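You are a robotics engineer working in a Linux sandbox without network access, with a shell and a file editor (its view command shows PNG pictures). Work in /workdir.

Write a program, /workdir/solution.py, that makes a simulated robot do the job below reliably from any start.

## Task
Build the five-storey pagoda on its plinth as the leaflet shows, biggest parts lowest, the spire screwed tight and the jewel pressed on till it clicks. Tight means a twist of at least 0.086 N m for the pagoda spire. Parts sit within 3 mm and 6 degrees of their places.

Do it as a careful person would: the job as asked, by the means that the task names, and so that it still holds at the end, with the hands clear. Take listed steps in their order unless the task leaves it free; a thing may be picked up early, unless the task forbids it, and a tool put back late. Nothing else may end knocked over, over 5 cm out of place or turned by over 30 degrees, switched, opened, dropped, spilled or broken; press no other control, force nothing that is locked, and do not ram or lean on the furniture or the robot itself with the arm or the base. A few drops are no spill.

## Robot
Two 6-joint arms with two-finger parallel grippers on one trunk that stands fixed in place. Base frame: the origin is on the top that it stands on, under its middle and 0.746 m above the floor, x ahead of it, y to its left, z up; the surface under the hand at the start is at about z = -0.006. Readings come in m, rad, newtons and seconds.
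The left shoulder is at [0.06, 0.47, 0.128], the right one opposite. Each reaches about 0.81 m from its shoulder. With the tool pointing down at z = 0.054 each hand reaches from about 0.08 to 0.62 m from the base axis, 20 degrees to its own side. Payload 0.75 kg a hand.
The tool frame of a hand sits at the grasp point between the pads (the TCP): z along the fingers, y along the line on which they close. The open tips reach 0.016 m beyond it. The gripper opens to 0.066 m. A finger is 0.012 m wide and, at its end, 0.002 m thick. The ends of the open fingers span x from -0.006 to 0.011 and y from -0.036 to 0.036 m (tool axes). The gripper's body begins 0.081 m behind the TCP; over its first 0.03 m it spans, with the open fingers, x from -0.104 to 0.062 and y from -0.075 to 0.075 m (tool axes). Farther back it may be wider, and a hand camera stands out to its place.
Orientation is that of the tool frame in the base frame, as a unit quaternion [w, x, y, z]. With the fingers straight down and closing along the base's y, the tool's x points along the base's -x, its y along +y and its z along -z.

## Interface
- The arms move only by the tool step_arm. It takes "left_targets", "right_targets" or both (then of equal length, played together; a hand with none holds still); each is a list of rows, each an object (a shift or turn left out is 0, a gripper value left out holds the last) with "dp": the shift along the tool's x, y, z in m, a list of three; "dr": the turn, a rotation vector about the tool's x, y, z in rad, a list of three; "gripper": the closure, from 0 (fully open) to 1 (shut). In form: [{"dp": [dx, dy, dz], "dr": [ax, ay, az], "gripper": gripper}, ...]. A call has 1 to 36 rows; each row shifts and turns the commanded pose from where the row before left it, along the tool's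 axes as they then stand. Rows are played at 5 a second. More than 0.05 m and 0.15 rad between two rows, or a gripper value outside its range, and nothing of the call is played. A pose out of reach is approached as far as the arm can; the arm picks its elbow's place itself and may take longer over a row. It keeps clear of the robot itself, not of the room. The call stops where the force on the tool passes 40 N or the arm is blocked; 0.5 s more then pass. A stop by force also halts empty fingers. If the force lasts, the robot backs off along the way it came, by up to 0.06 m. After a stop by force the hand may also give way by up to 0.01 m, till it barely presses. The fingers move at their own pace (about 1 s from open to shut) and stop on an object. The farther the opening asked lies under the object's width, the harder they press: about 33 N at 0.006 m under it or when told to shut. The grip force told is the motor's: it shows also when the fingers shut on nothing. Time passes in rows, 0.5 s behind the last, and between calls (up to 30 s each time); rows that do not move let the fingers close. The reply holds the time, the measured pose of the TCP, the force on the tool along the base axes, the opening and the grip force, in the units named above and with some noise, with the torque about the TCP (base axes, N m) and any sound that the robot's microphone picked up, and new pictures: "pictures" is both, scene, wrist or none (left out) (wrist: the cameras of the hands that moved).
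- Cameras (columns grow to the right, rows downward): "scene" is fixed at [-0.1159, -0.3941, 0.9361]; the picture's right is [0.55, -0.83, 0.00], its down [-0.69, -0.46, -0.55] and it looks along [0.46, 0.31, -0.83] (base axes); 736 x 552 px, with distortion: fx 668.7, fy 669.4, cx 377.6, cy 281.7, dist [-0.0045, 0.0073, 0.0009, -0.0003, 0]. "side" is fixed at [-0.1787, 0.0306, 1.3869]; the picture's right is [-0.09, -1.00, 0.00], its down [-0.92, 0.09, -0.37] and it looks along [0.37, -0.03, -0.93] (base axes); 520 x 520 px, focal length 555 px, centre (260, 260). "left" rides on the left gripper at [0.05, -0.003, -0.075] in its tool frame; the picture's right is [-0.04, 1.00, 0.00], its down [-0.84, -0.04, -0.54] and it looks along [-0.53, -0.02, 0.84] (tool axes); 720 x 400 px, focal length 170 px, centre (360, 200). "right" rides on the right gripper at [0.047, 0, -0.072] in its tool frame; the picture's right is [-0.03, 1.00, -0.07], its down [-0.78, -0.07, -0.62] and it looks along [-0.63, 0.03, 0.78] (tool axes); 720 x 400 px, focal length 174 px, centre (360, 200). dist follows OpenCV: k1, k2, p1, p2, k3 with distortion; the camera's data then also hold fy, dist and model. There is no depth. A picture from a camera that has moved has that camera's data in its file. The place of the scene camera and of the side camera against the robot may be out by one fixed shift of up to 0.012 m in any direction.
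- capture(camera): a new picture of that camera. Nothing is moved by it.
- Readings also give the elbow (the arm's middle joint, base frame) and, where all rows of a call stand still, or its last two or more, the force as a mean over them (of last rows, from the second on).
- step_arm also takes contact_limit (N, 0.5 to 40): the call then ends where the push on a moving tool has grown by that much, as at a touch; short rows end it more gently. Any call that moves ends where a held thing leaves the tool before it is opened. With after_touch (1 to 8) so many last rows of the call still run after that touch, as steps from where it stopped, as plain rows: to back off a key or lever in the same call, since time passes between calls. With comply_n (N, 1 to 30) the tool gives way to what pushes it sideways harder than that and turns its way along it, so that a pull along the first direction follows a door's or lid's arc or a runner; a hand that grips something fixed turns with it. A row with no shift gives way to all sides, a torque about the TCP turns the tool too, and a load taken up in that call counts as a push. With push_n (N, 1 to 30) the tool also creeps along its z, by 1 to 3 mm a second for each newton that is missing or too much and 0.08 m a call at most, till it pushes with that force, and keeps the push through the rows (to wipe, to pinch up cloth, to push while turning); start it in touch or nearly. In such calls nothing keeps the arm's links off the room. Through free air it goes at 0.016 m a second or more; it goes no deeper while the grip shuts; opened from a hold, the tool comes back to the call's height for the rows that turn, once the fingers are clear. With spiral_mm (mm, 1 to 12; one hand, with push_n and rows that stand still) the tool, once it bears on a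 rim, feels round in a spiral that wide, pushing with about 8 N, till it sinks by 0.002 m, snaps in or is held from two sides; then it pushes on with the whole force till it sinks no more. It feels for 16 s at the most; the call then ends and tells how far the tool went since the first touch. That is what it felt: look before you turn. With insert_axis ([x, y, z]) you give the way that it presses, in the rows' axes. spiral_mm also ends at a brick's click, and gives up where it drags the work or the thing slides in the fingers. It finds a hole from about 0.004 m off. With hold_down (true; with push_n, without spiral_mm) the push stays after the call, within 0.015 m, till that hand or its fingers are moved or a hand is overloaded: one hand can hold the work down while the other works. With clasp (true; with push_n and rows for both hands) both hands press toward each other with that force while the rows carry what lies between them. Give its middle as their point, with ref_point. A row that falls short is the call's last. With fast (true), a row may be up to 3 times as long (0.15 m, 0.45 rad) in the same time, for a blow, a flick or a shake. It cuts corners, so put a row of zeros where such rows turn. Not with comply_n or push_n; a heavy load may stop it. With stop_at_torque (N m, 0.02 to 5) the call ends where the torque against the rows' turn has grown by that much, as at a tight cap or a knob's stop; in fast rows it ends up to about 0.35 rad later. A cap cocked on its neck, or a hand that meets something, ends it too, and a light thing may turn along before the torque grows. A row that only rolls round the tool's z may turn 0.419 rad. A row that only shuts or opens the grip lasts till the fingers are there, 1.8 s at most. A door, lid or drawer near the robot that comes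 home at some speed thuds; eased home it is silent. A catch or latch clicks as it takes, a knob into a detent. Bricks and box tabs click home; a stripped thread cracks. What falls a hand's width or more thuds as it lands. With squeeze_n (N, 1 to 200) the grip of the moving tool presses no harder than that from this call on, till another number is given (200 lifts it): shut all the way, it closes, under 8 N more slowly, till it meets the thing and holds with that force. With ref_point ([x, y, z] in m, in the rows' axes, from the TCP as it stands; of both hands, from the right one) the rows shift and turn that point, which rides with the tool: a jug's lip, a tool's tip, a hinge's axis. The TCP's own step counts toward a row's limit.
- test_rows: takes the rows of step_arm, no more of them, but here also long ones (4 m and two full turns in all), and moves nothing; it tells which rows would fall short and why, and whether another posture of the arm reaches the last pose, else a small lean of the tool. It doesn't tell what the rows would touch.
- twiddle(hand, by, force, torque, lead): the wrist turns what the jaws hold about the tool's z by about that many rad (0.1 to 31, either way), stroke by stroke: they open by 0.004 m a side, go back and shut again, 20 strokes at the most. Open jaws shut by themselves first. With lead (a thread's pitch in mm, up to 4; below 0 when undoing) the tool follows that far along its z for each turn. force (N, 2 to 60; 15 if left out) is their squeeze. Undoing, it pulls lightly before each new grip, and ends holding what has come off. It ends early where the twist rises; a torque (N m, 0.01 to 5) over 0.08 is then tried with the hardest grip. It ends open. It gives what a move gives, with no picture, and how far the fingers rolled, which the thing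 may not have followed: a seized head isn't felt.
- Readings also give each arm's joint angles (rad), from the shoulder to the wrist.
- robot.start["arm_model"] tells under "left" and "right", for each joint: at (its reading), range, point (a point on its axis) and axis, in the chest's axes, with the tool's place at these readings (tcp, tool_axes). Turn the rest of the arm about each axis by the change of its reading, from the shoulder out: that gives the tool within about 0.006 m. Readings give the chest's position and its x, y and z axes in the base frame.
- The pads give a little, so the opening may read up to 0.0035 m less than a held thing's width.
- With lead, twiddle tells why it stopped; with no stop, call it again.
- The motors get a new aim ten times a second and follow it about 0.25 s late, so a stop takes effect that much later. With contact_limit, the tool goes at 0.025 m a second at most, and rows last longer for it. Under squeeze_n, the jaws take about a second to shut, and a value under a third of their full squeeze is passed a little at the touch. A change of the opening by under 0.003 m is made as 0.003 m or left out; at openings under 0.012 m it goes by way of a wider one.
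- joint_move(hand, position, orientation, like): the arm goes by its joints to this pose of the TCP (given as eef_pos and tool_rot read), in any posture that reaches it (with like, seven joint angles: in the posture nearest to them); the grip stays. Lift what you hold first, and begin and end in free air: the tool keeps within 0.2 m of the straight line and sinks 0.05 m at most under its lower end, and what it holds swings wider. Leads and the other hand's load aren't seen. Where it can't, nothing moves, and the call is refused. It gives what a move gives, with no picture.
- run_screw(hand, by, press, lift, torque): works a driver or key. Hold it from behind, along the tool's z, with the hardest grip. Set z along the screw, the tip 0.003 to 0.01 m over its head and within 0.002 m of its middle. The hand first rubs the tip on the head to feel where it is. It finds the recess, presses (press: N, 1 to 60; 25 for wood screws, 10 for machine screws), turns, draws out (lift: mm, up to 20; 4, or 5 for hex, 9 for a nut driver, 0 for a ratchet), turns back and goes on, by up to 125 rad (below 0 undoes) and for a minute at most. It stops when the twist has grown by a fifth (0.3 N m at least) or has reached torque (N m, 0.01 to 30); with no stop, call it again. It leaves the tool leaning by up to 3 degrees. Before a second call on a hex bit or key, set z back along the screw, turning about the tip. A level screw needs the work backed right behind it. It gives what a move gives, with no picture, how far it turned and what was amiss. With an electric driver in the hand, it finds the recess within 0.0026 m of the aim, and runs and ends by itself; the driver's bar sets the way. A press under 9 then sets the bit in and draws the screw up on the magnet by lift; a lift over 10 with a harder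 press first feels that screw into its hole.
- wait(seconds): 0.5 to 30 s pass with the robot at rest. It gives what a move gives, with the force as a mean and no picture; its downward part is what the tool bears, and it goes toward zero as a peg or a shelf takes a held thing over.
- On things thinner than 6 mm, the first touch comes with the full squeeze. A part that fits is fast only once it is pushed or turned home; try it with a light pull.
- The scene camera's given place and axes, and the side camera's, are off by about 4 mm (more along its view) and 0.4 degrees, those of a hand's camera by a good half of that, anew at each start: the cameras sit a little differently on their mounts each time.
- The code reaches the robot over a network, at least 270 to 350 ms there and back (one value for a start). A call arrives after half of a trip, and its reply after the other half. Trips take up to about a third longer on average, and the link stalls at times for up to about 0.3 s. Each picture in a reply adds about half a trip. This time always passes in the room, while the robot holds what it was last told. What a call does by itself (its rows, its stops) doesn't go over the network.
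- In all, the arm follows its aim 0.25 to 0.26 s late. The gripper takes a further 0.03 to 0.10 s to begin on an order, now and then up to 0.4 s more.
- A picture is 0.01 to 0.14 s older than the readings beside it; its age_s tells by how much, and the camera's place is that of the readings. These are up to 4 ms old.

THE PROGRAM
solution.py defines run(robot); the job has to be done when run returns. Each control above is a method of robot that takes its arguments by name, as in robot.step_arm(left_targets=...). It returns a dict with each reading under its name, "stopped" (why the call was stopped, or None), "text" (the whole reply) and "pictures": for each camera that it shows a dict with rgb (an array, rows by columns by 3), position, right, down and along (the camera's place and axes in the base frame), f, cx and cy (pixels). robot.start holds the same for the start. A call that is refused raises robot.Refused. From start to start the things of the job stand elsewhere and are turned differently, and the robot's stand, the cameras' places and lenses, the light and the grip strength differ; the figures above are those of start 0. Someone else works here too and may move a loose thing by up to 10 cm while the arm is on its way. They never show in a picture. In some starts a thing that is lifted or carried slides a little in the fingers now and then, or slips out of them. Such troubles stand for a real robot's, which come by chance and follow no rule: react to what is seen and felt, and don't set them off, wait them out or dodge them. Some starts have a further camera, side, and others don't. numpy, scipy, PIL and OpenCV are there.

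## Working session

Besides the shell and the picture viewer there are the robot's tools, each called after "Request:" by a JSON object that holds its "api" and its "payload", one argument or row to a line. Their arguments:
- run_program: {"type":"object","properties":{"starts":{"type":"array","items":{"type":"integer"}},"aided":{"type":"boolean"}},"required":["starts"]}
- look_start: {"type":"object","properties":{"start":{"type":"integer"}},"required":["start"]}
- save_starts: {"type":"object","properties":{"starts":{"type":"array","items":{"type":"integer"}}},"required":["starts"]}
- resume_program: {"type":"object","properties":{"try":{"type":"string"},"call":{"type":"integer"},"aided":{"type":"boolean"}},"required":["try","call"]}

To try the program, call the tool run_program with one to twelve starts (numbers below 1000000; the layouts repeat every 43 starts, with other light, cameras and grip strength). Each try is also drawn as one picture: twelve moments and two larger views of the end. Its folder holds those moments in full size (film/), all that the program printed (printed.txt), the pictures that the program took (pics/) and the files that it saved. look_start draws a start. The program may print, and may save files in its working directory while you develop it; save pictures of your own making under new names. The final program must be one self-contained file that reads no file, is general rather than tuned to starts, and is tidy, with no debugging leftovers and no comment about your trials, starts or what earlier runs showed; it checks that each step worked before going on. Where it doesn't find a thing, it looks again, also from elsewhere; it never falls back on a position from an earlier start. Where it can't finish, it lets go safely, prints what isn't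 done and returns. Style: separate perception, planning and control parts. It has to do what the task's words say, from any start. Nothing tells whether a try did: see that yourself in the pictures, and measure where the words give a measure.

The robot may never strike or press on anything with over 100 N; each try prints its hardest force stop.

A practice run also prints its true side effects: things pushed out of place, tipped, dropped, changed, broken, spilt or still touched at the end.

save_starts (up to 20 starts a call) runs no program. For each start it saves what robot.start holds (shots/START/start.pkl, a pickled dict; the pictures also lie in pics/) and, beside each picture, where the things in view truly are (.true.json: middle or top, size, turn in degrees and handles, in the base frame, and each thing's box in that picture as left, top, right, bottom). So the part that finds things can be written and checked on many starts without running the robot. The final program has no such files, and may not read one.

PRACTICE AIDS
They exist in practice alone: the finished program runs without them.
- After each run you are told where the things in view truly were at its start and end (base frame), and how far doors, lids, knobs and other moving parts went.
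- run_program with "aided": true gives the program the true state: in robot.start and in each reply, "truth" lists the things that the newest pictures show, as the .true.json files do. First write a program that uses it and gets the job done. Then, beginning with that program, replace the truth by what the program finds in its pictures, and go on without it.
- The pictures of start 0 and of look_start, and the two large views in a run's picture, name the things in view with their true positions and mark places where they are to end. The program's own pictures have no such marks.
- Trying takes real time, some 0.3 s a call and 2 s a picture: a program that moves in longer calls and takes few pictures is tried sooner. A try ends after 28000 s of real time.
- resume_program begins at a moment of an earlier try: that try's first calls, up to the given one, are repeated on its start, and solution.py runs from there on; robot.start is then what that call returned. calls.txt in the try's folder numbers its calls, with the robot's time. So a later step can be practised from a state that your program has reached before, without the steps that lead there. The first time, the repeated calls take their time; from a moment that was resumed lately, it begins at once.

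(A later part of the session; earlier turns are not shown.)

View /workdir/view/end062.png

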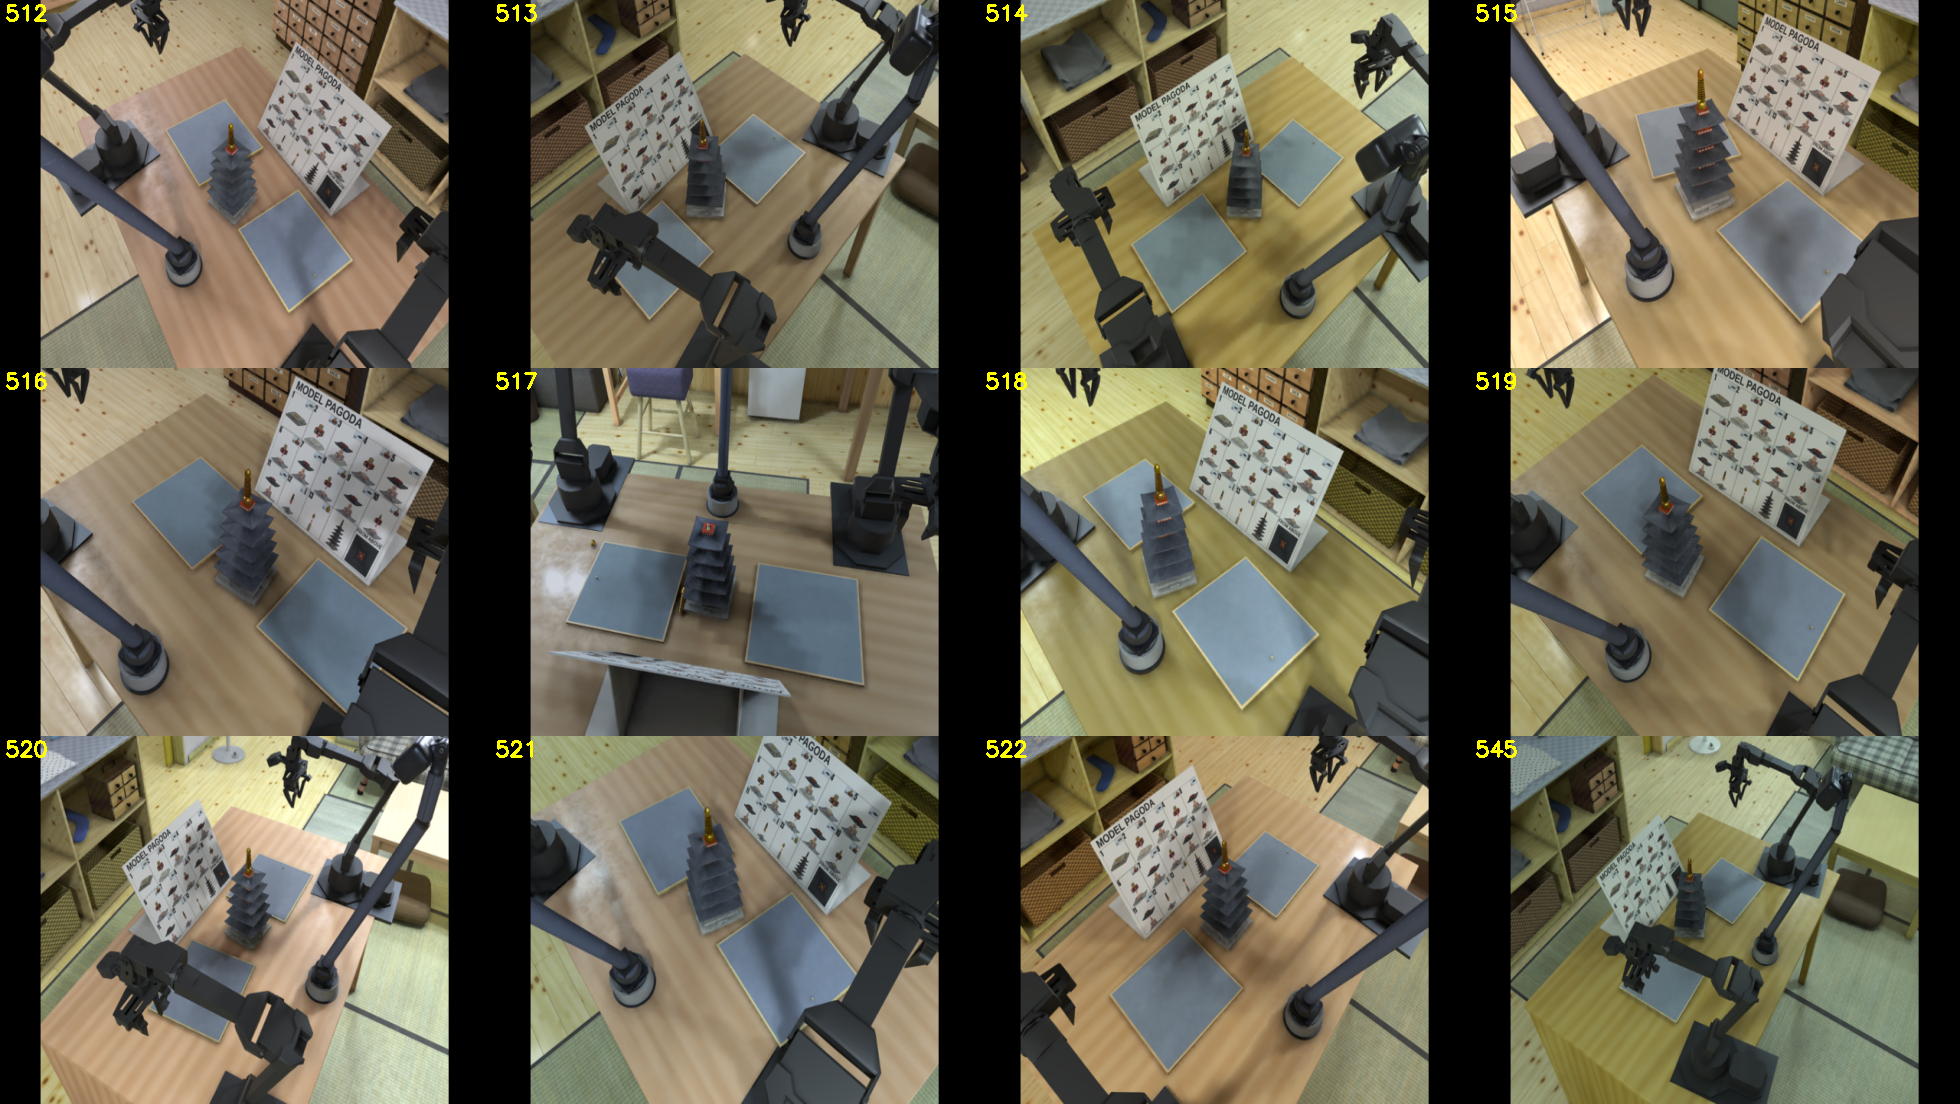

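```bash
cd /workdir && sed -n 400,600p src/60_job.py; cat src/45_grips.py
```

```text
            self.estimate.wind_tower(winding)
        self.estimate.loosen(SPIRE, spread([0, 0, 0.7], 0))
        if not set(self.estimate.tower) & set(self.body.look(hand).seen):
            raise Setback("the tower is not where it was")

    def run_down(self, strokes):
        """Turns the spire in long strokes till it resists."""
        for count in range(int(7 * 360 * DEG / (strokes.first - strokes.last))):
            resisted = self.stroke(strokes, (strokes.first, strokes.last), *self.SNUG)
            if resisted or count % 4 == 0:
                self.watch(strokes.hand, -7 * DEG if self.estimate.winding(ROOFS[-1]) > -3 * DEG else None)
            if resisted:
                self.snug = self.estimate.daylight(SPIRE) < 0.6 * MM
                return
        self.withdraw(strokes)
        raise Setback("the spire keeps turning")

    def tighten(self, attempt):
        """Once the spire is snug only short strokes follow, so that it can't roll far in slipping fingers. It is
        tight when it has resisted twice, or has outlasted more strokes than the thread that was left could take."""
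        strokes, resisted = self.straddle(attempt), 0
        for _ in range(8):
            if not self.snug:
                self.run_down(strokes)
            for count in range(18):
                resisted += self.stroke(strokes, strokes.middle + np.array([17, -17]) * DEG, *self.TIGHT)
                self.snug |= resisted > 0
                self.watch(strokes.hand)
                if resisted == 2 or (count and not self.snug):
                    break
            if self.snug:
                self.estimate.fastened.add(SPIRE)
                self.snug = self.square = False
                break
        self.withdraw(strokes)

    def twist_left(self):
        return max(abs(self.estimate.winding(roof)) for roof in ROOFS)

    def square_up(self, attempt):
        """Screwing winds the storeys round within their play. The upper joints give first, so the spire is turned
        back too far, to reach the lower ones, and is then rocked to the middle."""
        strokes = self.straddle(attempt)
        windings = np.r_[self.estimate.winding(ROOFS[-1]), np.array([6.5, -3, 0]) * DEG]
        self.stroke(strokes, strokes.middle + windings, *self.SNUG)
        self.withdraw(strokes)
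        self.watch(strokes.hand, 0.0)
        self.square = self.twist_left() < (3.6 + 0.1 * attempt ** 2) * DEG

    def inspect(self, attempt):
        self.estimate.shake_tower()
        self.scout.check_tower(attempt)
        self.square = self.twist_left() < min(4.8 + 0.4 * attempt, 6) * DEG
        self.inspected = self.square and JEWEL in self.estimate.tower

    def press_jewel(self, attempt):
        """Presses on the jewel's tip with the backs of the shut fingers, harder and harder till it clicks."""
        self.expect(JEWEL, attempt)
        body, estimate = self.body, self.estimate
        cost, hand, yaw = Planner(estimate, JEWEL, attempt).press()
        if cost == np.inf:
            raise Setback("no hand can press on the jewel where it stands")
        arm = body.arms[hand]

        def goal(height=0.0):
            return shift(height * Z) @ pressing_pose(estimate, yaw)

        arm.open_to(0.04)
        body.bring(hand, goal(0.02) @ shift(-0.03 * Z))
        if not {SPIRE, JEWEL} & set(body.look(hand, [SPIRE]).seen):
            raise Setback("the spire is not where it was")
        arm.open_to(0)
        arm.glide(goal(0.012), 0.008)
        arm.settle(goal(0.006), leeway(0.8, 2, 1.5, 1.5), PRESS_POINT, 4)
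        arm.lower(goal(), PRESS_POINT, -0.006, 0.002)
        for _ in range(16):
            if JEWEL in estimate.fastened or arm.lift > self.HARDEST_PRESS or arm.miss(goal(), PRESS_POINT)[2] > 0.006:
                break
            arm.press(goal(), PRESS_POINT, 3)
        arm.glide(goal(0.015), 0.004, free=False)
        arm.glide(arm.tool @ STAND_OFF, 0.015)


class Job:
    """Works through the leaflet's steps, trying each again after a setback."""

    TRIES = 9

    def __init__(self, robot):
        self.body = Body(robot)
        self.scout = Scout(self.body)
        self.stacker, self.finisher = Stacker(self.body, self.scout), Finisher(self.body, self.scout)

    def open_steps(self):
        estimate, finisher = self.body.estimate, self.finisher
        adding = [(part in estimate.tower, f"put the {part.name} on", functools.partial(self.stacker.add, part))
                  for part in PARTS[1:]]
        steps = [(self.scout.surveyed, "find the parts", self.scout.survey), *adding[:-1],
                 (SPIRE in estimate.fastened, "screw the spire tight", finisher.tighten),
                 (finisher.square, "square the storeys up", finisher.square_up), adding[-1],
                 (JEWEL in estimate.fastened, "press the jewel till it clicks", finisher.press_jewel),
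                 (finisher.inspected, "inspect the pagoda", finisher.inspect)]
        return [(name, action) for done, name, action in steps if not done]

    def attempt(self, name, action, *arguments):
        try:
            action(*arguments)
        except Setback as setback:
            print(f"Trying to {name}: {setback}.")
            return False
        return True

    def work(self):
        tries = Counter()
        while self.open_steps() and tries[self.open_steps()[0][0]] < self.TRIES:
            name, action = self.open_steps()[0]
            if self.body.estimate.holders or not self.attempt(name, action, tries[name]):
                self.attempt("free the hands", self.stacker.free_hands)
            tries[name] += 1
        if self.body.working:
            self.attempt("clear the hands", self.body.park, self.body.working)
        left = [name for name, _ in self.open_steps()]
        print("Not done: " + "; ".join(left) + "." if left else "The pagoda is built.")


def run(robot):
    Job(robot).work()
# ======================================================================================================
# Planning: grips, places, shoves, screwing strokes and the press
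# ======================================================================================================

TIP_CORNERS = np.array([[-0.001, 0, 0.0165], [0.009, 0, 0.0165]])
PAD_MIDDLE = shift([0.003, 0, 0.008])
PRESS_TILT = -70 * DEG  # lays the backs of the shut fingers level
PRESS_POINT = frame(pointing(0, PRESS_TILT).T, [-0.0055, 0, 0.004])
STAND_OFF = shift(-0.05 * Z)
UPENDING = pointing(0, 70 * DEG)  # stands a roof on edge
SHEDDING = frame(UPENDING.T) @ frame(pointing(0, 35 * DEG), -0.1 * X)  # backs off and lets it slide off the fingers

Pick = namedtuple("Pick", "cost hand grip gap interim", defaults=(np.inf, None, None, None, None))
Shove = namedtuple("Shove", "cost hand stops", defaults=(np.inf, None, None))
Strokes = namedtuple("Strokes", "hand tilt first middle last")


def stance(estimate, part):
    """A part's pose with nothing arbitrary in it: a round part has its y axis level, and stands or lies flat."""
    pose = estimate.pose(part)
    if not part.round:
        return pose
    slope = angle(pose[:3, 2], Z)
    if part is JEWEL and abs(slope - np.pi / 2) < 25 * DEG:
        slope = np.pi / 2
    rotation = turn(Z * heading(pose[:3, 2])) @ turn(Y * slope) if slope > 30 * DEG else None
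    return frame(rotation, estimate.middle(part)) @ shift(-part.shape.middle * estimate.scale)


def yaws_of(part, pose=np.eye(4)):
    """The ways round in which the fingers can take a part in some pose."""
    lying = pose[2, 2] < 0.8
    return np.arange(0, 360, 180 if lying and part.round else 15 if part.round else 90) * DEG


def opening(estimate, part):
    return min(FULL_GAP, part.hold_width * estimate.scale + (0.012 if part.round else 0.016))


def lifted(tool):
    return shift(0.05 * Z) @ tool


def way_out(estimate, part):
    """The shifts that draw a part out from under the tower's eaves; none if it can rise where it is."""
    points = apply(inverse(estimate.pose(PLINTH)) @ estimate.pose(part) @ estimate.sized, skin(part.bulk))
    overlap = PLINTH.width * estimate.scale / 2 + 0.004 - np.abs(points[:, :2]).max(1).min()
    away = unit((estimate.middle(part) - estimate.middle(PLINTH)) * [1, 1, 0]) * (1.5 * overlap + 0.008)
    return [shift(0.012 * Z), shift(away + 0.016 * Z)] if overlap > 0 and ROOFS[0] in estimate.tower else []


def overturned(part, pose):
    return part.kind == "roof" and pose[2, 2] < 0


def retreat(part, pose):
    """How a hand draws back from a part that it leaves in some pose."""
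    return SHEDDING if part.kind == "roof" and abs(pose[2, 2]) < 0.5 else STAND_OFF


def peg_height(estimate):
    """How far the peg, stud or pin that takes the next part stands out over its seat."""
    tops = [apply(estimate.pose(part), Z * part.height * estimate.scale)[2] for part in estimate.tower]
    return max(tops) - estimate.seat()[2, 3]


def screwing_pose(estimate, yaw, tilt):
    return frame(pointing(yaw, tilt), apply(estimate.pose(SPIRE), Z * 0.028 * estimate.scale)) @ inverse(PAD_MIDDLE)


def pressing_pose(estimate, yaw):
    return frame(turn(Z * yaw), apply(estimate.pose(JEWEL), Z * JEWEL.height * estimate.scale)) @ inverse(PRESS_POINT)


class Planner:
    """Chooses how to handle one part. With `whim` the choices vary, so that a retry differs from the last try.
    `permits(hand, tool, gap)` tells whether the robot lets a hand come that near to itself, and `snags` are
    places at which a fingertip may have been stopped."""

    def __init__(self, estimate, part, whim=0, permits=lambda hand, tool, gap: True, snags=()):
        self.estimate, self.part, self.permits, self.snags = estimate, part, permits, snags
        self.whim, self.random = min(whim, 2) * 0.4, np.random.default_rng(whim)
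        self.around = {hand: Surroundings(estimate, hand, (part, *HANDS)) for hand in HANDS}
        self.boards, self.plates = estimate.boards(), estimate.plates()
        self.gap, self.seat_costs = opening(estimate, part), {}

    def effort(self, hand, tools, gap):
        return self.around[hand].effort(tools, gap) + self.whim * self.random.random()

    def square_grip(self, yaw, tilt):
        """The pads take a storey's peg or a roof's balcony, as low down as they can."""
        roof = self.part.kind == "roof"
        grip = frame(pointing(yaw, tilt)) @ shift([-0.003, 0, -0.013 if roof else -0.006])
        lowest = self.part.hold_low * self.estimate.scale + (0.5 * MM if roof else 3 * MM)
        return abs(tilt) * (2 if tilt > 0 else 3), shift(Z * (lowest - apply(grip, TIP_CORNERS)[:, 2].min())) @ grip

    def snagging(self, blades):
        """How likely the fingers are to come down on a board or a plate, or where they have been stopped before."""
        nearness = 0.0025 - distance_to(self.boards + self.plates, blades + 0.002 * Z).min()
        before = [norm(blades - snag, axis=1).min() for snag in self.snags]
        return 2 * np.clip(nearness / MM, 0, 6) + 2 * np.exp(-np.square(before) / 0.004 ** 2).sum()

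    def round_grip(self, pose, rotation, height, gap):
        """The pads take a round part across its axis at some height, reaching as far past it as the ground allows."""
        underside = apply(pose @ self.estimate.sized, self.part.shape.points)[:, 2].min()
        choices, forward = [(np.inf, None)], pose[:3, :3] @ rotation[:, 2]
        for aside in 0, -2.5 * MM, 2.5 * MM:
            grip = frame(rotation, Z * height * self.estimate.scale) @ shift(X * aside - TIP_CORNERS.mean(0))
            blades = apply(pose @ grip, blade_ends(gap))
            deepest = min(5.5 * MM, (blades[:, 2].min() - underside - 0.5 * MM) / max(0.2, -forward[2]))
            choices += [(4 * MM / bite + bool(aside) + self.snagging(blades + bite * forward), grip @ shift(Z * bite))
                        for bite in np.arange(deepest, 2 * MM, -MM)]
        return min(choices, key=lambda entry: entry[0])

    def grips(self, pose):
        """The ways to hold the part in some pose, as (cost, tilt in degrees, the tool in the part's axes)."""
        tilts = (30, 45, 60, 75, 90) if self.part.round else (0, 15, 30, 45, 60, 75)
        for tilt, yaw in itertools.product(sorted({*tilts, *-np.array(tilts)}), yaws_of(self.part, pose)):
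            if self.part.round:
                height = (self.part.hold_low + self.part.hold_high) / 2
                cost, grip = self.round_grip(pose, pointing(yaw, tilt * DEG), height, self.gap)
                yield cost + abs(abs(tilt) - 45) / 45, tilt, grip
            elif abs(tilt) <= 45 or self.part.kind == "storey":
                cost, grip = self.square_grip(yaw, tilt * DEG)
                yield cost, tilt, grip

    def seat(self, hand, grip):
        """The easiest way round to put the part on the tower with some grip: (cost, yaw)."""
        above, choices = shift(Z * (peg_height(self.estimate) + 0.02)), []
        for yaw in yaws_of(self.part):
            tool = self.estimate.seat(yaw) @ grip
            choices.append((self.effort(hand, [tool, above @ tool, tool @ STAND_OFF], self.gap + 0.01), yaw))
        return min(choices)

    def approach(self, hand, tool, gap):
        """The effort of getting to a grip and away with the part."""
        effort = self.effort(hand, [tool, tool @ STAND_OFF, lifted(tool)], gap)
        return effort + np.exp((0.15 - norm(apply(tool, -0.04 * Z) - self.estimate.links[hand].foot)) / 0.02)

    def direct_pick(self, pose):
        """The best grip that takes the part from some pose straight to the tower."""
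        best = Pick()
        for (cost, tilt, grip), hand in itertools.product(sorted(self.grips(pose), key=lambda entry: entry[0]), HANDS):
            if cost < best.cost:
                cost += self.approach(hand, pose @ grip, self.gap)
            if cost < best.cost:
                if (hand, tilt) not in self.seat_costs:
                    self.seat_costs[hand, tilt] = self.seat(hand, grip)[0]
                cost += self.seat_costs[hand, tilt]
            if cost < best.cost and self.permits(hand, pose @ grip, self.gap):
                best = Pick(cost, hand, grip, self.gap)
        return best

    def hole_grips(self):
        """The ways to take an overturned roof, with one fingertip in its hole and one against its eave."""
        inner, outer = np.array([self.part.hole, self.part.width]) * self.estimate.scale / 2
        for yaw, side, (tilt, corner) in box(yaws_of(self.part), (-1, 1), zip((-36 * DEG, 40 * DEG), TIP_CORNERS)):
            grip = frame(turn(X * np.pi) @ pointing(yaw, tilt), (2 * MM + 0.16 * self.part.hole) * Z)
            yield 0, grip @ shift(Y * side * (inner + outer) / 2 - corner), outer - inner + 0.008

    def turning_pick(self, pose):
        """The best grip that stands an overturned roof on edge, leaning so that it falls right side up."""
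        for pick in self.ranked(pose, self.hole_grips()):
            leaning = frame(UPENDING @ pick.grip[:3, :3].T, pose[:3, 3])
            for place in () if overturned(self.part, leaning) else self.resting_places(pick.hand, pick.grip, leaning):
                return pick._replace(interim=place)
        return Pick()

    def makeshift_grips(self, pose):
        """Grips that only have to carry the part, as (cost, grip, gap). Of a part that doesn't stand, a storey's
        walls will do, and a round part may be taken askew."""
        part, scale = self.part, self.estimate.scale
        if pose[2, 2] > 0.8:
            yield from ((cost, grip, self.gap) for cost, _, grip in self.grips(pose))
        elif part.kind == "roof":
            yield from self.hole_grips()
        elif part.kind == "storey":
            for yaw, tilt in box(yaws_of(part), np.arange(-165, 180, 15) * DEG):
                grip = frame(pointing(yaw, tilt), Z * 0.6 * part.seat * scale) @ inverse(PAD_MIDDLE)
                yield 2 * angle((pose @ grip)[:3, 2], -Z), grip, min(FULL_GAP, part.width * scale + 0.014)
        else:
            height = part.shape.middle[2] if part is JEWEL else (part.hold_low + part.hold_high) / 2
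            for skew, tilt, room in box(np.arange(0, 360, 15) * DEG, np.arange(-60, 61, 15) * DEG, (0.012, 0.005)):
                if part is JEWEL or abs(np.sin(skew)) < 0.6:
                    gap = round(part.hold_width * scale + 0.006 * min(1, 1.5 * abs(np.sin(skew))) + room, 3)
                    rotation = pose[:3, :3].T @ pointing(heading(pose[:, 2]) + skew, tilt)
                    cost, grip = self.round_grip(pose, rotation, height, gap)
                    yield cost + abs(tilt) + abs(np.sin(skew)) + 3 * np.sin(2 * skew) ** 2 + 0.006 / room, grip, gap

    def ranked(self, pose, grips):
        """Those of some (cost, grip, gap) that a hand can get to, as picks, the easiest first."""
        picks = [Pick(2 + cost + self.approach(hand, pose @ grip, gap), hand, grip, gap)
                 for (cost, grip, gap), hand in itertools.product(grips, HANDS) if cost < np.inf]
        return (pick for pick in sorted(picks, key=lambda pick: pick.cost)
                if pick.cost < np.inf and self.permits(pick.hand, pose @ pick.grip, pick.gap))

    def relay_pick(self, pose, onward):
        """The best grip that takes the part to an interim place from which the pick `onward` can be made."""
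        for pick in itertools.islice(self.ranked(pose, self.makeshift_grips(pose)), 3):
            places = itertools.islice(self.resting_places(pick.hand, pick.grip, pose), 12)
            cost, interim = min(((onward(place).cost + 0.05 * rank, place) for rank, place in enumerate(places)),
                                key=lambda entry: entry[0], default=(np.inf, None))
            if cost < np.inf:
                return pick._replace(interim=interim)
        return Pick()

    def pick(self):
        """How to take the part: straight to where it has to go or, where that is hard, to an interim place."""
        pose = stance(self.estimate, self.part)
        onward = self.turning_pick if overturned(self.part, pose) else self.direct_pick
        direct = onward(pose)
        return direct if direct.cost < 5 else min(direct, self.relay_pick(pose, onward), key=lambda pick: pick.cost)

    def resting_places(self, hand, grip, pose):
        """Poses on free, level ground in which a hand can lay the part down the way that it lies in `pose`."""
        part, cloud = self.part, self.around[hand].cloud
        spots = np.array(box(np.arange(0.12, 0.45, 0.02), np.arange(-0.4, 0.41, 0.02)))
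        room = cKDTree(cloud[:, :2]).query(spots)[0] - part.shape.radius
        order = np.argsort(0.2 * norm(spots - pose[:2, 3], axis=1) + 0.1 * np.abs(spots[:, 1]) - np.minimum(room, 0.06))
        tried = np.zeros((0, 2))
        for spot in spots[order][room[order] > 0.01]:
            patch = np.insert(spot + lattice(7) * (0.8 * part.shape.radius + 0.02), 2, self.estimate.table, axis=1)
            ground = self.estimate.table + BOARD_HEIGHT * (distance_to(self.boards, patch) < 0)
            if np.ptp(ground) > 0 or (norm(tried - spot, axis=1) < 0.07).any():
                continue
            tried, choices = np.vstack([tried, spot]), []
            for yaw in np.arange(0, 360, 30) * DEG:
                laid = frame(turn(Z * yaw) @ pose[:3, :3], [*spot, 0]) @ shift(-part.shape.middle)
                laid = shift(Z * (ground[0] - apply(laid @ self.estimate.sized, part.shape.points)[:, 2].min())) @ laid
                tool = laid @ grip
                choices.append((self.effort(hand, [tool, lifted(tool), tool @ retreat(part, laid)], self.gap), laid))
            yield from (laid for cost, laid in sorted(choices, key=lambda entry: entry[0])[:3] if cost < np.inf)

    def slides_freely(self, points, step):
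        """Whether the points of a part can slide by a step, staying off the table's rear and pushing on nothing."""
        swept = np.linspace(points, points + step, 12)
        for shape, pose in self.around[HANDS[0]].things + [(board, np.eye(4)) for board in self.boards]:
            rooms = [shape.distance(moved).min() for moved in apply(np.linalg.inv(pose), swept)]
            if min(rooms) < min(0, rooms[0]) - MM:
                return False
        return step[0] > 0 or swept[..., 0].min() > 0.05

    def shoves(self, points, step):
        """The ways in which shut fingers can push the points of a part by a step, with room to spare at the tower."""
        middle, way = self.estimate.middle(self.part), unit(step)
        astray = shift(0.006 * unit(self.estimate.middle(PLINTH) - middle) + 0.008 * Z)
        for yaw, tilt in box(np.arange(0, 360, 15) * DEG, np.array([-30, 0, 30, 42, 52]) * DEG):
            rotation = pointing(heading(way) + yaw, tilt)
            height = points[:, 2].min() + 3 * MM + np.ptp(TIP_CORNERS @ rotation[2]) / 2
            tool = frame(rotation, [*middle[:2], height]) @ shift(-TIP_CORNERS.mean(0))
            if rotation[:, 2] @ way < -0.25:  # leaning over the part, the fingers would ride up on it
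                continue
            while make_fingers(0).distance(apply(inverse(tool), points)).min() < 4 * MM:
                tool = shift(-2 * MM * way) @ tool
            stops = [shift(gone) @ tool for gone in np.linspace(0, step, int(norm(step) / 0.02) + 2)]
            passed = [*stops, *astray @ stops, stops[0] @ STAND_OFF, stops[-1] @ STAND_OFF]
            yield from (Shove(self.effort(hand, passed, 0), hand, stops) for hand in HANDS
                        if self.effort(hand, [tool], 0) < np.inf)

    def shove(self):
        """A short push that takes the part well into a place where the fingers can get at it."""
        pose = stance(self.estimate, self.part)
        points = apply(pose @ self.estimate.sized, skin(self.part.bulk))
        for length, yaw in box((0.05, 0.09, 0.13, 0.17), self.random.permutation(24) * 15 * DEG):
            step = turn(Z * yaw) @ self.estimate.pose(PLINTH)[:3, 0] * length
            if self.slides_freely(points, step):
                best = min(self.shoves(points, step), key=lambda shove: shove.cost, default=Shove())
                there = shift(step - 0.02 * unit(step)) @ pose
                if (best.cost < np.inf and all(self.permits(best.hand, stop, 0) for stop in best.stops)
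                        and any(self.ranked(there, self.makeshift_grips(there)))):
                    return best
        return Shove()

    def strokes(self):
        """The hand, the tilt and the headings of the tool that give the longest clockwise strokes on the spire."""
        choices = []
        for hand, tilt in itertools.product(HANDS, np.array([20, 30, 40, 50]) * DEG):
            middle = self.around[hand].outward(self.estimate.middle(SPIRE))

            def easy(yaw):
                return self.around[hand].effort([screwing_pose(self.estimate, yaw, tilt)], 0.05) < 1.5

            ends = [[middle, *itertools.takewhile(easy, middle + side * np.arange(0, 66, 5) * DEG)][-1]
                    for side in (1, -1)]
            if ends[0] - ends[1] > 45 * DEG:
                effort = self.effort(hand, [screwing_pose(self.estimate, yaw, tilt) for yaw in ends], 0.05)
                choices.append((ends[1] - ends[0] + abs(tilt - 30 * DEG) + 0.5 * effort,
                                Strokes(hand, tilt, ends[0], middle, ends[1])))
        return min(choices)[1] if choices else None

    def press(self):
        """The hand and the heading of the tool for pressing on the jewel: (cost, hand, yaw)."""
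        tools = {yaw: pressing_pose(self.estimate, yaw) for yaw in np.arange(0, 360, 10) * DEG}
        return min((self.effort(hand, [tool, shift(0.02 * Z) @ tool @ STAND_OFF], 0), hand, yaw)
                   for hand in HANDS for yaw, tool in tools.items())
```

```bash
cd /workdir; cat src/50_control.py; cat dev/rig.py; cat runs/062_start517/printed.txt; head -3 runs/062_start517/calls.txt | cut -c1-200; wc -l runs/062_start517/calls.txt
```

```text
# ======================================================================================================
# Control
# ======================================================================================================

class Setback(Exception):
    """A step did not work out."""


def leeway(side_mm, up_mm, tilt_deg, yaw_deg):
    return np.array([side_mm * MM, side_mm * MM, up_mm * MM, tilt_deg * DEG, tilt_deg * DEG, yaw_deg * DEG])


def timing(length, pace):
    """How far along a way each row gets, speeding up to `pace` metres a row and slowing down again."""
    for count in itertools.count(2):
        steps = np.minimum(pace, 0.003 + 0.007 * np.minimum(np.arange(count), np.arange(count)[::-1]))
        if steps.sum() >= length:
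            return np.cumsum(steps) * length / steps.sum()


class Arm:
    """Drives one arm. Rows move a commanded pose, which each joint follows only across a band of slack."""

    HALF_SLACK = np.array([3.2, 10, 4.5, 1.5, 2, 2]) * 1e-3
    FRICTION = np.array([0.07, 0.4, 0.38, 0.04, 0.06, 0.04])  # N m, as it shows in the force readings
    STIFFNESS = np.array([85, 300, 230, 85, 200, 20])  # N m a radian
    ROW_LIMITS = 0.049, 0.149
    SHIFT_SCATTER, TURN_SCATTER = 0.3 * MM, 3e-3  # of where a call lands; the second only if its rows turn

    def __init__(self, robot, estimate, hand):
        self.robot, self.estimate, self.hand = robot, estimate, hand
        self.link = estimate.links[hand]
        self.command = self.link.forward(self.joints)
        self.slack = self.HALF_SLACK.copy()
        self.slack_cov = np.array([np.diag([0.01, 0.25 * half]) ** 2 for half in self.slack])  # middle, half width
        self.random = np.random.default_rng(0)
        self.lift = 0.0

    @property
    def joints(self):
        return self.estimate.joints[self.hand]

    @property
    def tool(self):
        return self.estimate.tool(self.hand)

    @property
    def gap(self):
        return self.estimate.gaps[self.hand]

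    @property
    def bearing(self):
        """How hard something pushes the tool up, beyond what the joints' friction can account for."""
        pose, slopes = self.link.jacobian(self.joints)
        return self.lift - np.abs(np.linalg.solve(slopes, np.r_[pose[2, :3], 0, 0, 0])) @ self.FRICTION

    def ask(self, control, rows, **options):
        try:
            return control(**{f"{self.hand}_targets": rows}, **options)
        except self.robot.Refused as refusal:
            raise Setback(f"a call was refused ({refusal})") from refusal

    def call(self, rows, **options):
        reply = self.ask(self.robot.step_arm, rows, **options)
        self.estimate.read(reply)
        self.lift = reply[f"{self.hand}_ft_force"][2]
        self.estimate.hear(reply.get("heard") or "")
        reply["cut short"] = bool(reply["stopped"]) or "out of reach" in reply["text"]
        if reply["cut short"]:
            self.anchor()
        load = self.estimate.held_by(self.hand)
        if load and self.gap < 0.8 * load.hold_width - 2 * MM:
            self.estimate.release(load, spread(20, 30))
            raise Setback(f"the {load.name} slipped out of the fingers")
        return reply

    def anchor(self):
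        """After a call that was cut short, the command stands about where the arm does."""
        self.command = self.link.forward(self.joints)
        self.slack_cov[:, 0, 0] = 0.01 ** 2

    def lead(self):
        """How far the command is ahead of each joint, and the joints' answer to a twist of the tool."""
        pose, slopes = self.link.jacobian(self.joints)
        answer = np.linalg.inv(slopes)
        return answer @ untwist(inverse(pose) @ self.command), answer

    def play(self, poses, free=True, **options):
        """Commands a list of poses, one for each row. A move through free air teaches the slack."""
        before, rows = self.joints, []
        for pose in poses:
            count = int(max(norm(untwist(inverse(self.command) @ pose).reshape(2, 3), axis=1) / self.ROW_LIMITS)) + 1
            for left in range(count, 0, -1):
                step = (untwist(inverse(self.command) @ pose) / left).round(4)
                self.command = self.command @ twist(step)
                rows.append({"dp": step[:3].tolist(), "dr": step[3:].tolist()})
        for first in range(0, len(rows), 36):
            reply = self.call(rows[first:first + 36], **options)
            if reply["cut short"]:
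                return reply
        if free and self.bearing < 2.5:
            self.learn(self.joints - before, free, any(any(row["dr"]) for row in rows))
        return reply

    def learn(self, moved, ways, turned):
        """A joint that was dragged has come to rest at the trailing edge of its band."""
        lead, answer = self.lead()
        if ways is True:
            ways = np.where(np.abs(moved) > 0.0012, np.sign(moved), np.sign(lead) * (np.abs(lead) > self.slack))
        scatter = (answer ** 2 @ np.repeat([self.SHIFT_SCATTER, self.TURN_SCATTER * turned], 3) ** 2) + 0.0005 ** 2
        self.slack_cov += np.diag([0.004, 0.001]) ** 2 * min(1, moved @ moved + 0.01)
        middles = np.zeros(6)
        for i in np.flatnonzero(ways):
            slope = np.array([-1, ways[i]])
            gain = self.slack_cov[i] @ slope / (slope @ self.slack_cov[i] @ slope + scatter[i])
            middles[i], growth = gain * (lead[i] - ways[i] * self.slack[i])
            self.slack[i] = np.clip(self.slack[i] + growth, 0.3 * self.HALF_SLACK[i], 2 * self.HALF_SLACK[i])
            self.slack_cov[i] -= np.outer(gain, slope @ self.slack_cov[i])
        self.command = self.command @ twist(np.linalg.solve(answer, middles))

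    def follow(self, path, pace, free=True, **options):
        """Goes through a list of joint angles at about `pace` metres a row, easing in and out."""
        before = self.joints
        path = np.array([before, *path])
        marks = np.r_[0, np.cumsum(norm(np.diff(path, axis=0) * JOINT_LEVERS, axis=1) + 1e-9)]
        targets = np.array([np.interp(timing(marks[-1], pace), marks, column) for column in path.T]).T
        changes = np.diff(np.vstack([before, targets]), axis=0)
        ways = np.sign(changes) * (np.ptp(path, axis=0) > 0.0015)
        return self.play([self.link.forward(aim) for aim in targets + ways * self.slack],
                         free and tuple(ways[-1]), **options)

    def glide(self, goal, pace, **options):
        """Takes the tool along a straight line, as far as the arm reaches."""
        start, path = self.tool, [self.joints]
        count = int(norm(untwist(inverse(start) @ goal) * TWIST_LEVERS) / 0.01) + 1
        for share in np.arange(1, count + 1) / count:
            joints = self.estimate.joints_for(self.hand, between(start, goal, share))
            if joints is None or not self.link.allows(joints, 0.02) or np.abs(joints - path[-1]).max() > 1:
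                break
            path.append(joints)
        return self.follow(path, pace, **options)

    def miss(self, goal, carried):
        """How far a frame that rides on the tool is from where the goal would put it, along the base axes."""
        now = self.tool @ carried
        return adjoint(frame(now[:3, :3])) @ untwist(inverse(now) @ goal @ carried)

    def nudge(self, goal, carried, allowed, free=True):
        """One small shift without a turn: the one that the slack model expects to land nearest to the goal."""
        lead, answer = self.lead()
        miss = self.miss(goal, carried) / allowed
        slopes = (adjoint(frame((self.tool @ carried)[:3, :3]) @ inverse(carried)) @ np.linalg.inv(answer)
                  / allowed[:, None])
        chance = self.random.normal(size=(12, 15))
        chance = np.vstack([chance, -chance])
        bands = np.einsum("jab,njb->nja", np.linalg.cholesky(self.slack_cov), chance[:, 3:].reshape(-1, 6, 2))
        slack, best = np.abs(self.slack + bands[..., 1]), np.zeros((1, 3))
        lead = np.clip(lead + bands[..., 0], -slack, slack) + chance[:, :3] * self.SHIFT_SCATTER @ answer[:, :3].T
        for width in 0.008, 0.003, 0.001, 0.0004:
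            steps = (best + width * self.random.normal(size=(1000 // len(best), *best.shape))).reshape(-1, 3)
            leads = lead + (steps @ answer[:, :3].T)[:, None]
            left = miss - (leads - np.clip(leads, -slack, slack)) @ slopes.T
            best = steps[np.argsort((left ** 2).mean((1, 2)) + 200 * (steps ** 2).sum(1))[:10]]
        return self.play([self.command @ shift(best[0] * share) for share in (0.6, 1)], free)

    def settle(self, goal, allowed, carried=np.eye(4), tries=5):
        """Corrects until a frame that rides on the tool is within `allowed` (a twist in base axes), or is borne."""
        for _ in range(tries):
            miss = self.miss(goal, carried) / allowed
            if max(norm(miss[:3]), norm(miss[3:])) < 1 or self.bearing > 2.5:
                return
            if norm(miss[3:]) < 1:
                self.nudge(goal, carried, allowed)
            else:
                self.glide(goal, 0.005)

    def creep(self, stops, allowed):
        """Goes slowly through some poses, correcting at each."""
        for stop in stops:
            self.glide(stop, 0.004)
            self.settle(stop, allowed, tries=2)

    def lower(self, goal, carried, lowest, step):
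        """Goes straight down over a goal, step by step, till something bears the tool or it is at the height
        `lowest`. Gives the height over the goal that is left."""
        height, stalls = -self.miss(goal, carried)[2], 0
        while height > lowest:
            aim = shift(Z * max(lowest - 0.0015, height - step)) @ goal
            reply = self.nudge(aim, carried, leeway(0.5, 0.8, 1.2, 1.2), free=False)
            before, height = height, -self.miss(goal, carried)[2]
            stalled = before - height < 0.7 * MM
            stalls += stalled
            if reply["cut short"] or self.bearing > (1.8 if stalled else 6):
                break
            if stalls == 10:
                self.anchor()  # near its own body the robot cuts small steps short without a word
                break
        return height

    def press(self, goal, carried, more):
        """Presses down harder by `more` newtons, and stays over the goal while the joints give."""
        slopes = adjoint(frame((self.tool @ carried)[:3, :3]) @ inverse(carried)) @ self.link.jacobian(self.joints)[1]
        change = (0.8 * np.linalg.solve(slopes, self.miss(goal, carried) * [1, 1, 0, 1, 1, 1])
                  - more * slopes[2] / self.STIFFNESS)
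        aim = self.link.solve(self.command)
        return self.play([self.link.forward(aim + change * share) for share in (0.5, 1)], free=False)

    def permits(self, goal):
        """Asks the robot whether it would let the tool go to a pose, with the fingers as they are."""
        target = self.estimate.joints_for(self.hand, goal)
        if target is None:
            return False
        poses = [self.command, *map(self.link.forward, np.linspace(self.joints, target, 4)[1:])]
        steps = [untwist(inverse(before) @ after).tolist() for before, after in zip(poses, poses[1:])]
        reply = self.ask(self.robot.test_rows, [{"dp": step[:3], "dr": step[3:]} for step in steps])
        return "fall short" not in reply["text"]

    def open_to(self, gap):
        return self.call([{"gripper": float(np.clip(1 - gap / FULL_GAP, 0, 1))}])


class Body:
    """Both arms with their cameras. One arm works at a time while the other waits out of its way."""

    def __init__(self, robot):
        self.estimate = Estimate(robot.start)
        self.arms = {hand: Arm(robot, self.estimate, hand) for hand in HANDS}
        self.pictures = {hand: Picture(robot.start["pictures"][hand]) for hand in HANDS}
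        self.gains, self.table_warmths, self.working = {}, dict.fromkeys(HANDS, 0.5), None
        for hand, picture in self.pictures.items():
            colours = Sight(self.estimate, hand, picture).colours_of(FINGER)
            self.gains[hand] = FINGER_COLOUR / colours[colours.sum(1) <= np.percentile(colours.sum(1), 60)].mean(0)

    def look(self, hand, focus=()):
        """Takes a picture and follows the known parts in it. Those in `focus` may have moved."""
        shot = self.arms[hand].call([{}], pictures="wrist")["pictures"][hand]
        self.estimate.let_slide(hand)
        sight = Sight(self.estimate, hand, Picture(shot, self.gains[hand], self.table_warmths[hand]))
        sight.follow_all(focus)
        return sight

    def permits(self, hand, tool, gap, spare):
        """Whether the robot lets a hand come to a pose near the arm's own foot, with some way to spare."""
        arm = self.arms[hand]
        inward = (arm.link.foot - tool[:3, 3]) * [1, 1, 0]
        if norm(inward) > 0.27:
            return True
        if abs(arm.gap - gap) > 0.004:
            arm.open_to(gap)
        return arm.permits(shift(spare * (unit(inward) - 0.75 * Z)) @ tool)

    def travel(self, hand, joints):
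        if joints is None:
            raise Setback(f"the {hand} arm can't reach there")
        if self.working == other_hand(hand):
            self.park(self.working)
        self.working = hand
        path = Surroundings(self.estimate, hand).route(joints)
        if path is None:
            raise Setback(f"the {hand} arm has no clear way")
        if self.arms[hand].follow(path, 0.022 if self.estimate.held_by(hand) else 0.032)["stopped"]:
            raise Setback(f"the {hand} arm was stopped on its way")

    def bring(self, hand, tool):
        self.travel(hand, self.estimate.joints_for(hand, tool))

    def park(self, hand):
        link = self.estimate.links[hand]
        self.travel(hand, link.solve(frame(pointing(0), link.shoulder + [0.24, 0, 0.14])))
        self.working = None

    def view(self, hand, target, distance, aside=0.0, tilt=10 * DEG, focus=()):
        """Looks at a target from some distance, turned by `aside` from the way out from the shoulder."""
        around = Surroundings(self.estimate, hand, HANDS)
        self.travel(hand, around.viewpoint(np.array(target), distance, around.outward(target) + aside, tilt,
                                           lowest=min(0.11, 0.45 * distance)))
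        if self.arms[hand].gap < 0.05 and not self.estimate.held_by(hand):
            self.arms[hand].open_to(FULL_GAP)
        return self.look(hand, focus)
import sys,os,pickle,time; sys.path[:0]=['/workdir/dev']
from du import *
class Proxy:
    "counts calls, keeps truth"
    def __init__(s,robot): s.r=robot; s.start=robot.start; s.Refused=robot.Refused; s.n=0; s.T={t['name']:t for t in robot.start.get('truth',[])}; s.f=open('trace.txt','a')
    def __getstate__(s): return dict(n=s.n,T=s.T)
    def __setstate__(s,d): s.__dict__.update(d)
    def __getattr__(s,k):
        if k.startswith('_') or k=='r': raise AttributeError(k)
        def f(**kw):
            t0=time.time(); r=getattr(s.r,k)(**kw); t1=time.time(); tt='[%.1f+%.1f]'%(t0-s.__dict__.get('t',t0),t1-t0); s.t=t1; s.n+=1; s.T.update({t['name']:t for t in r.get('truth',[])}); s.last=r
            ex={a:b for a,b in r.items() if not a.startswith(('left_','right_','chest')) and 'joints allow' not in a and a not in ('text','truth','pictures','time_s') and b is not None}
            h=kw.get('hand') or ('left' if 'left_targets' in kw else 'right')
            print(s.n,tt,r.get('time_s'),k[:4],h[0],len(kw.get(h+'_targets',[])),{a:b for a,b in kw.items() if 'targets' not in a},*[r.get(h+x) for x in ('_eef_pos','_ft_force','_wrist_torque','_finger_gap','_grip_force')],ex,file=s.f,flush=True); s.ex=ex
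            return r
        return f
def keep(name,px,*obj): pickle.dump((px,obj),open(name+'.ck','wb')); print('CK',name,px.n)
def restore(path,robot):
    px,obj=pickle.load(open('/workdir/runs/'+path+'.ck','rb')); n,T=px.n,px.T; px.__init__(robot); px.n=n; px.T={**T,**px.T}; return (px,*obj)
Trying to put the small roof on: the small roof slipped out of the fingers.
Trying to put the spire on: the spire slipped out of the fingers.
Trying to put the spire on: the fingers can't get at the spire.
Trying to put the spire on: the fingers can't get at the spire.
Trying to put the spire on: the fingers can't get at the spire.
Trying to put the spire on: the fingers can't get at the spire.
Trying to put the spire on: the fingers can't get at the spire.
Trying to put the spire on: the fingers can't get at the spire.
Trying to put the spire on: the fingers can't get at the spire.
Trying to put the spire on: the fingers can't get at the spire.
Not done: put the spire on; screw the spire tight; square the storeys up; put the jewel on; press the jewel till it clicks; inspect the pagoda.
1 4.8 s step_arm
2 12.1 s step_arm
3 18.5 s step_arm
555 runs/062_start517/calls.txt
```

```bash
cd /workdir && ls src; grep -n "def \|^class " src/2*.py; sed -n '/def expect_on_tower/,/def shake_tower/p' src/2*.py; cat src/40_plan.py
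```

```text
00_geometry.py
10_shapes.py
20_vision.py
25_arm.py
30_estimate.py
35_sight.py
40_plan.py
45_grips.py
50_control.py
60_job.py
src/20_vision.py:9:def soft(value):
src/20_vision.py:13:def warmth_of(colours):
src/20_vision.py:17:def likeness(colours, ground_warmth):
src/20_vision.py:41:class Picture:
src/20_vision.py:44:    def __init__(self, shot, gains=1.0, table_warmth=0.5):
src/20_vision.py:52:    def suits(self):
src/20_vision.py:57:    def suits_at(self, pixels, materials):
src/20_vision.py:61:    def project(self, points):
src/20_vision.py:64:    def rays(self, pixels):
src/20_vision.py:68:    def contains(self, pixels, margin=0):
src/20_vision.py:71:    def colours(self, pixels):
src/20_vision.py:76:    def cast(self, things, pixels):
src/20_vision.py:91:    def exposure(self, shape, pose, others):
src/20_vision.py:97:    def outline(self, shape, pose, others, spacing=2.0):
src/20_vision.py:124:    def find_edges(self, pixels, outline, reach):
src/20_vision.py:148:    def murk(self, pixels, outline):
src/20_vision.py:153:    def fit(self, shape, start, doubt, others=(), scale=1.0, rounds=9):
src/25_arm.py:8:class Linkage:
src/25_arm.py:13:    def __init__(self, start, hand):
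src/25_arm.py:25:    def chain(self, joints):
src/25_arm.py:35:    def forward(self, joints):
src/25_arm.py:38:    def jacobian(self, joints):
src/25_arm.py:44:    def allows(self, joints, margin):
src/25_arm.py:47:    def solve(self, goal):
src/25_arm.py:60:    def read(self, reply):
# ======================================================================================================
# Planning: clearances and routes
# ======================================================================================================

FULL_GAP = 0.066
JOINT_LEVERS = np.array([0.5, 0.5, 0.45, 0.3, 0.3, 0.25])  # turn a joint's angle into a length of way
TWIST_LEVERS = np.array([1, 1, 1, 0.15, 0.15, 0.15])
GAZE = unit(np.array([-0.12, 0, 1]))  # from a hand camera to the middle of what the fingers leave open
PALM = Shape([(box((-45, 64), (-79, 79), (-150, -78)), ROBOT), (box((-125, -45), (-45, 45), (-160, -76)), ROBOT)])
LEAFLET_ZONE = Shape([(box((410, 800), (-380, 380), (0,)) + box((600, 800), (-380, 380), (265,)), PAPER)])


def pointing(yaw, tilt=0.0):
    """The tool's axes with the fingers down, then tilted toward the heading `yaw`, the camera going under."""
    return turn(Z * yaw) @ turn(Y * (np.pi - tilt))


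def other_hand(hand):
    return HANDS[hand == "left"]


class Surroundings:
    """What one arm has to keep clear of, as a cloud of points. `but` names parts and hands to leave out."""

    def __init__(self, estimate, hand, but=()):
        self.estimate, self.hand, self.link = estimate, hand, estimate.links[hand]
        self.low = np.maximum(self.link.limits[:, 0] + 0.1, [-2.4, -1.3, 0.5, -2.4, 0.25, -9])
        self.high = np.minimum(self.link.limits[:, 1] - 0.1, [2.4, 9, 2.9, 2.4, 9, 9])
        self.things = list({"leaflet": (LEAFLET_ZONE, np.eye(4)), **estimate.fixtures}.values())
        self.things += [(part.bulk, estimate.pose(part) @ estimate.sized) for part in estimate.known()
                        if part not in but and estimate.holders.get(part) != hand]
        clouds, other = [apply(pose, skin(shape)) for shape, pose in self.things], other_hand(hand)
        if other not in but:
            elbow, _, wrist, _ = estimate.links[other].chain(estimate.joints[other])[1][2:]
            clouds += [apply(estimate.tool(other), skin(shape)) for shape in (PALM, make_fingers(FULL_GAP))]
            clouds.append(np.linspace(elbow, wrist, 20))
        self.cloud = np.vstack(clouds)
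        self.tree = cKDTree(self.cloud)

    def outward(self, place):
        return heading(place - self.link.shoulder)

    def reach(self, tool):
        """Joint angles for a pose of the tool, well inside the arm's range, or None."""
        joints = self.estimate.joints_for(self.hand, tool)
        return joints if joints is not None and ((joints > self.low) & (joints < self.high)).all() else None

    def clearance(self, joints, gap, load=None):
        """The least distance to anything of the arm, its fingers and the part that they hold."""
        estimate = self.estimate
        tool, pivots, _ = self.link.chain(joints + estimate.values[self.hand, "offset"])
        tool = twist(estimate.values[self.hand, "base"]) @ tool
        bodies = [(PALM, tool), (make_fingers(round(gap, 3)), tool)]
        if load:
            bodies.append((load.bulk, tool @ estimate.values[load] @ estimate.sized))
        least = min(0.04, apply(tool, PALM.points)[:, 2].min() - estimate.table - BOARD_HEIGHT)
        for shape, pose in bodies:
            near = self.cloud[self.tree.query_ball_point(apply(pose, shape.middle), shape.radius + 0.03)]
            if len(near):
                least = min(least, shape.distance(apply(np.linalg.inv(pose), near)).min())
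        arm = np.vstack([np.linspace(pivots[2], pivots[4], 15), np.linspace(pivots[4], apply(tool, -0.14 * Z), 4)])
        return min(least, self.tree.query(arm, distance_upper_bound=0.08)[0].min() - 0.04)

    def effort(self, tools, gap, load=None):
        """How awkward and how cramped the worst of some poses of the tool is; infinite if one can't be taken."""
        postures = [self.reach(tool) for tool in tools]
        if any(joints is None for joints in postures):
            return np.inf
        room, postures = min(self.clearance(joints, gap, load) for joints in postures), np.array(postures)
        margins = np.minimum(postures - self.low, self.high - postures)
        strain = np.exp(-margins / 0.15).sum(1) + np.abs(postures) @ [0, 0, 0, 0.15, 0, 0.1]
        return strain.max() + 4 * MM / room if room > 2 * MM else np.inf

    def route(self, goal):
        """Joint angles to pass on the way to `goal`: the shortest clear way of a few, else the clearest."""
        estimate = self.estimate
        start, gap, load = estimate.joints[self.hand], estimate.gaps[self.hand], estimate.held_by(self.hand)
        ends = self.clearance(start, gap, load), self.clearance(goal, gap, load)
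        paths = [np.array([start, *out, *back[::-1], goal])
                 for out, back in itertools.product(self.escapes(start), self.escapes(goal))]
        best = -np.inf, None
        for path in sorted(paths, key=lambda path: norm(np.diff(path, axis=0) * JOINT_LEVERS, axis=1).sum()):
            marks = np.r_[0, np.cumsum(norm(np.diff(path, axis=0) * JOINT_LEVERS, axis=1) + 1e-9)]
            spare = np.inf
            for gone in np.arange(0.01, marks[-1], 0.02):
                wanted = min(0.025, ends[0] + 0.1 * gone - 0.003, ends[1] + 0.1 * (marks[-1] - gone) - 0.003)
                joints = np.array([np.interp(gone, marks, column) for column in path.T])
                lowest = self.link.forward(joints)[2, 3] - estimate.table - 0.04
                over_table = lowest + max(0, 0.06 - 0.5 * min(gone, marks[-1] - gone)) - (0.04 if load else 0)
                spare = min(spare, self.clearance(joints, gap, load) - wanted, over_table)
                if spare < best[0]:
                    break
            best = max(best, (spare, path[1:]), key=lambda entry: entry[0])
            if spare > 0:
                break
        return best[1] if best[0] > -0.015 else None

    def escapes(self, joints):
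        """Ways out of a posture: none, straight up, and up and then toward or away from the shoulder."""
        tool, ways = self.estimate.tool(self.hand, joints), [[]]
        inward = unit((self.link.shoulder - tool[:3, 3]) * [1, 1, 0])
        for up, back in itertools.product((0.02, 0.06, 0.12, 0.2, 0.3), (0, 0.06, 0.15, -0.1)):
            way = [self.reach(shift(Z * min(up, 0.04)) @ tool), self.reach(shift(Z * up + inward * back) @ tool)]
            if way[1] is not None:
                ways.append([stop for stop in way if stop is not None])
        return ways

    def peek(self, tool, picture):
        """A pose near `tool` from which the camera sees the tower's top past the part in the fingers."""
        estimate, gap, top = self.estimate, self.estimate.gaps[self.hand], self.estimate.tower[-1]
        load, to_camera = estimate.held_by(self.hand), inverse(estimate.values[self.hand, "mount"])
        blinds = [(make_fingers(gap), to_camera), (load.bulk, to_camera @ estimate.values[load] @ estimate.sized)]

        def drawback(offset):
            seen = to_camera @ inverse(shift(offset) @ tool) @ estimate.pose(top)
            return 3 * norm(offset) - picture.exposure(top.bulk, seen, blinds)

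        stops = (shift(offset) @ tool for offset in sorted(0.12 * np.c_[lattice(9), np.zeros(81)], key=drawback))
        return next((stop for stop in stops if self.effort([stop, between(stop, tool, 0.5)], gap, load) < 2), tool)

    def viewpoint(self, target, distance, yaw, tilt, lowest):
        """Joint angles from which the camera sees a target, as near to the given yaw and tilt as can be."""
        estimate = self.estimate
        eye, load = estimate.values[self.hand, "mount"][:3, 3], estimate.held_by(self.hand)
        changes = sorted(box(range(-180, 180, 15), range(-40, 70, 10)), key=lambda c: abs(c[0]) + 2 * abs(c[1]))
        for more_yaw, more_tilt in np.array(changes) * DEG:
            tool = frame(pointing(yaw + more_yaw, tilt + more_tilt), target) @ shift(-eye - distance * GAZE)
            joints = self.reach(tool) if tool[2, 3] > estimate.table + lowest else None
            if joints is not None and self.clearance(joints, FULL_GAP, load) > 0.02:
                return joints
        return None
```

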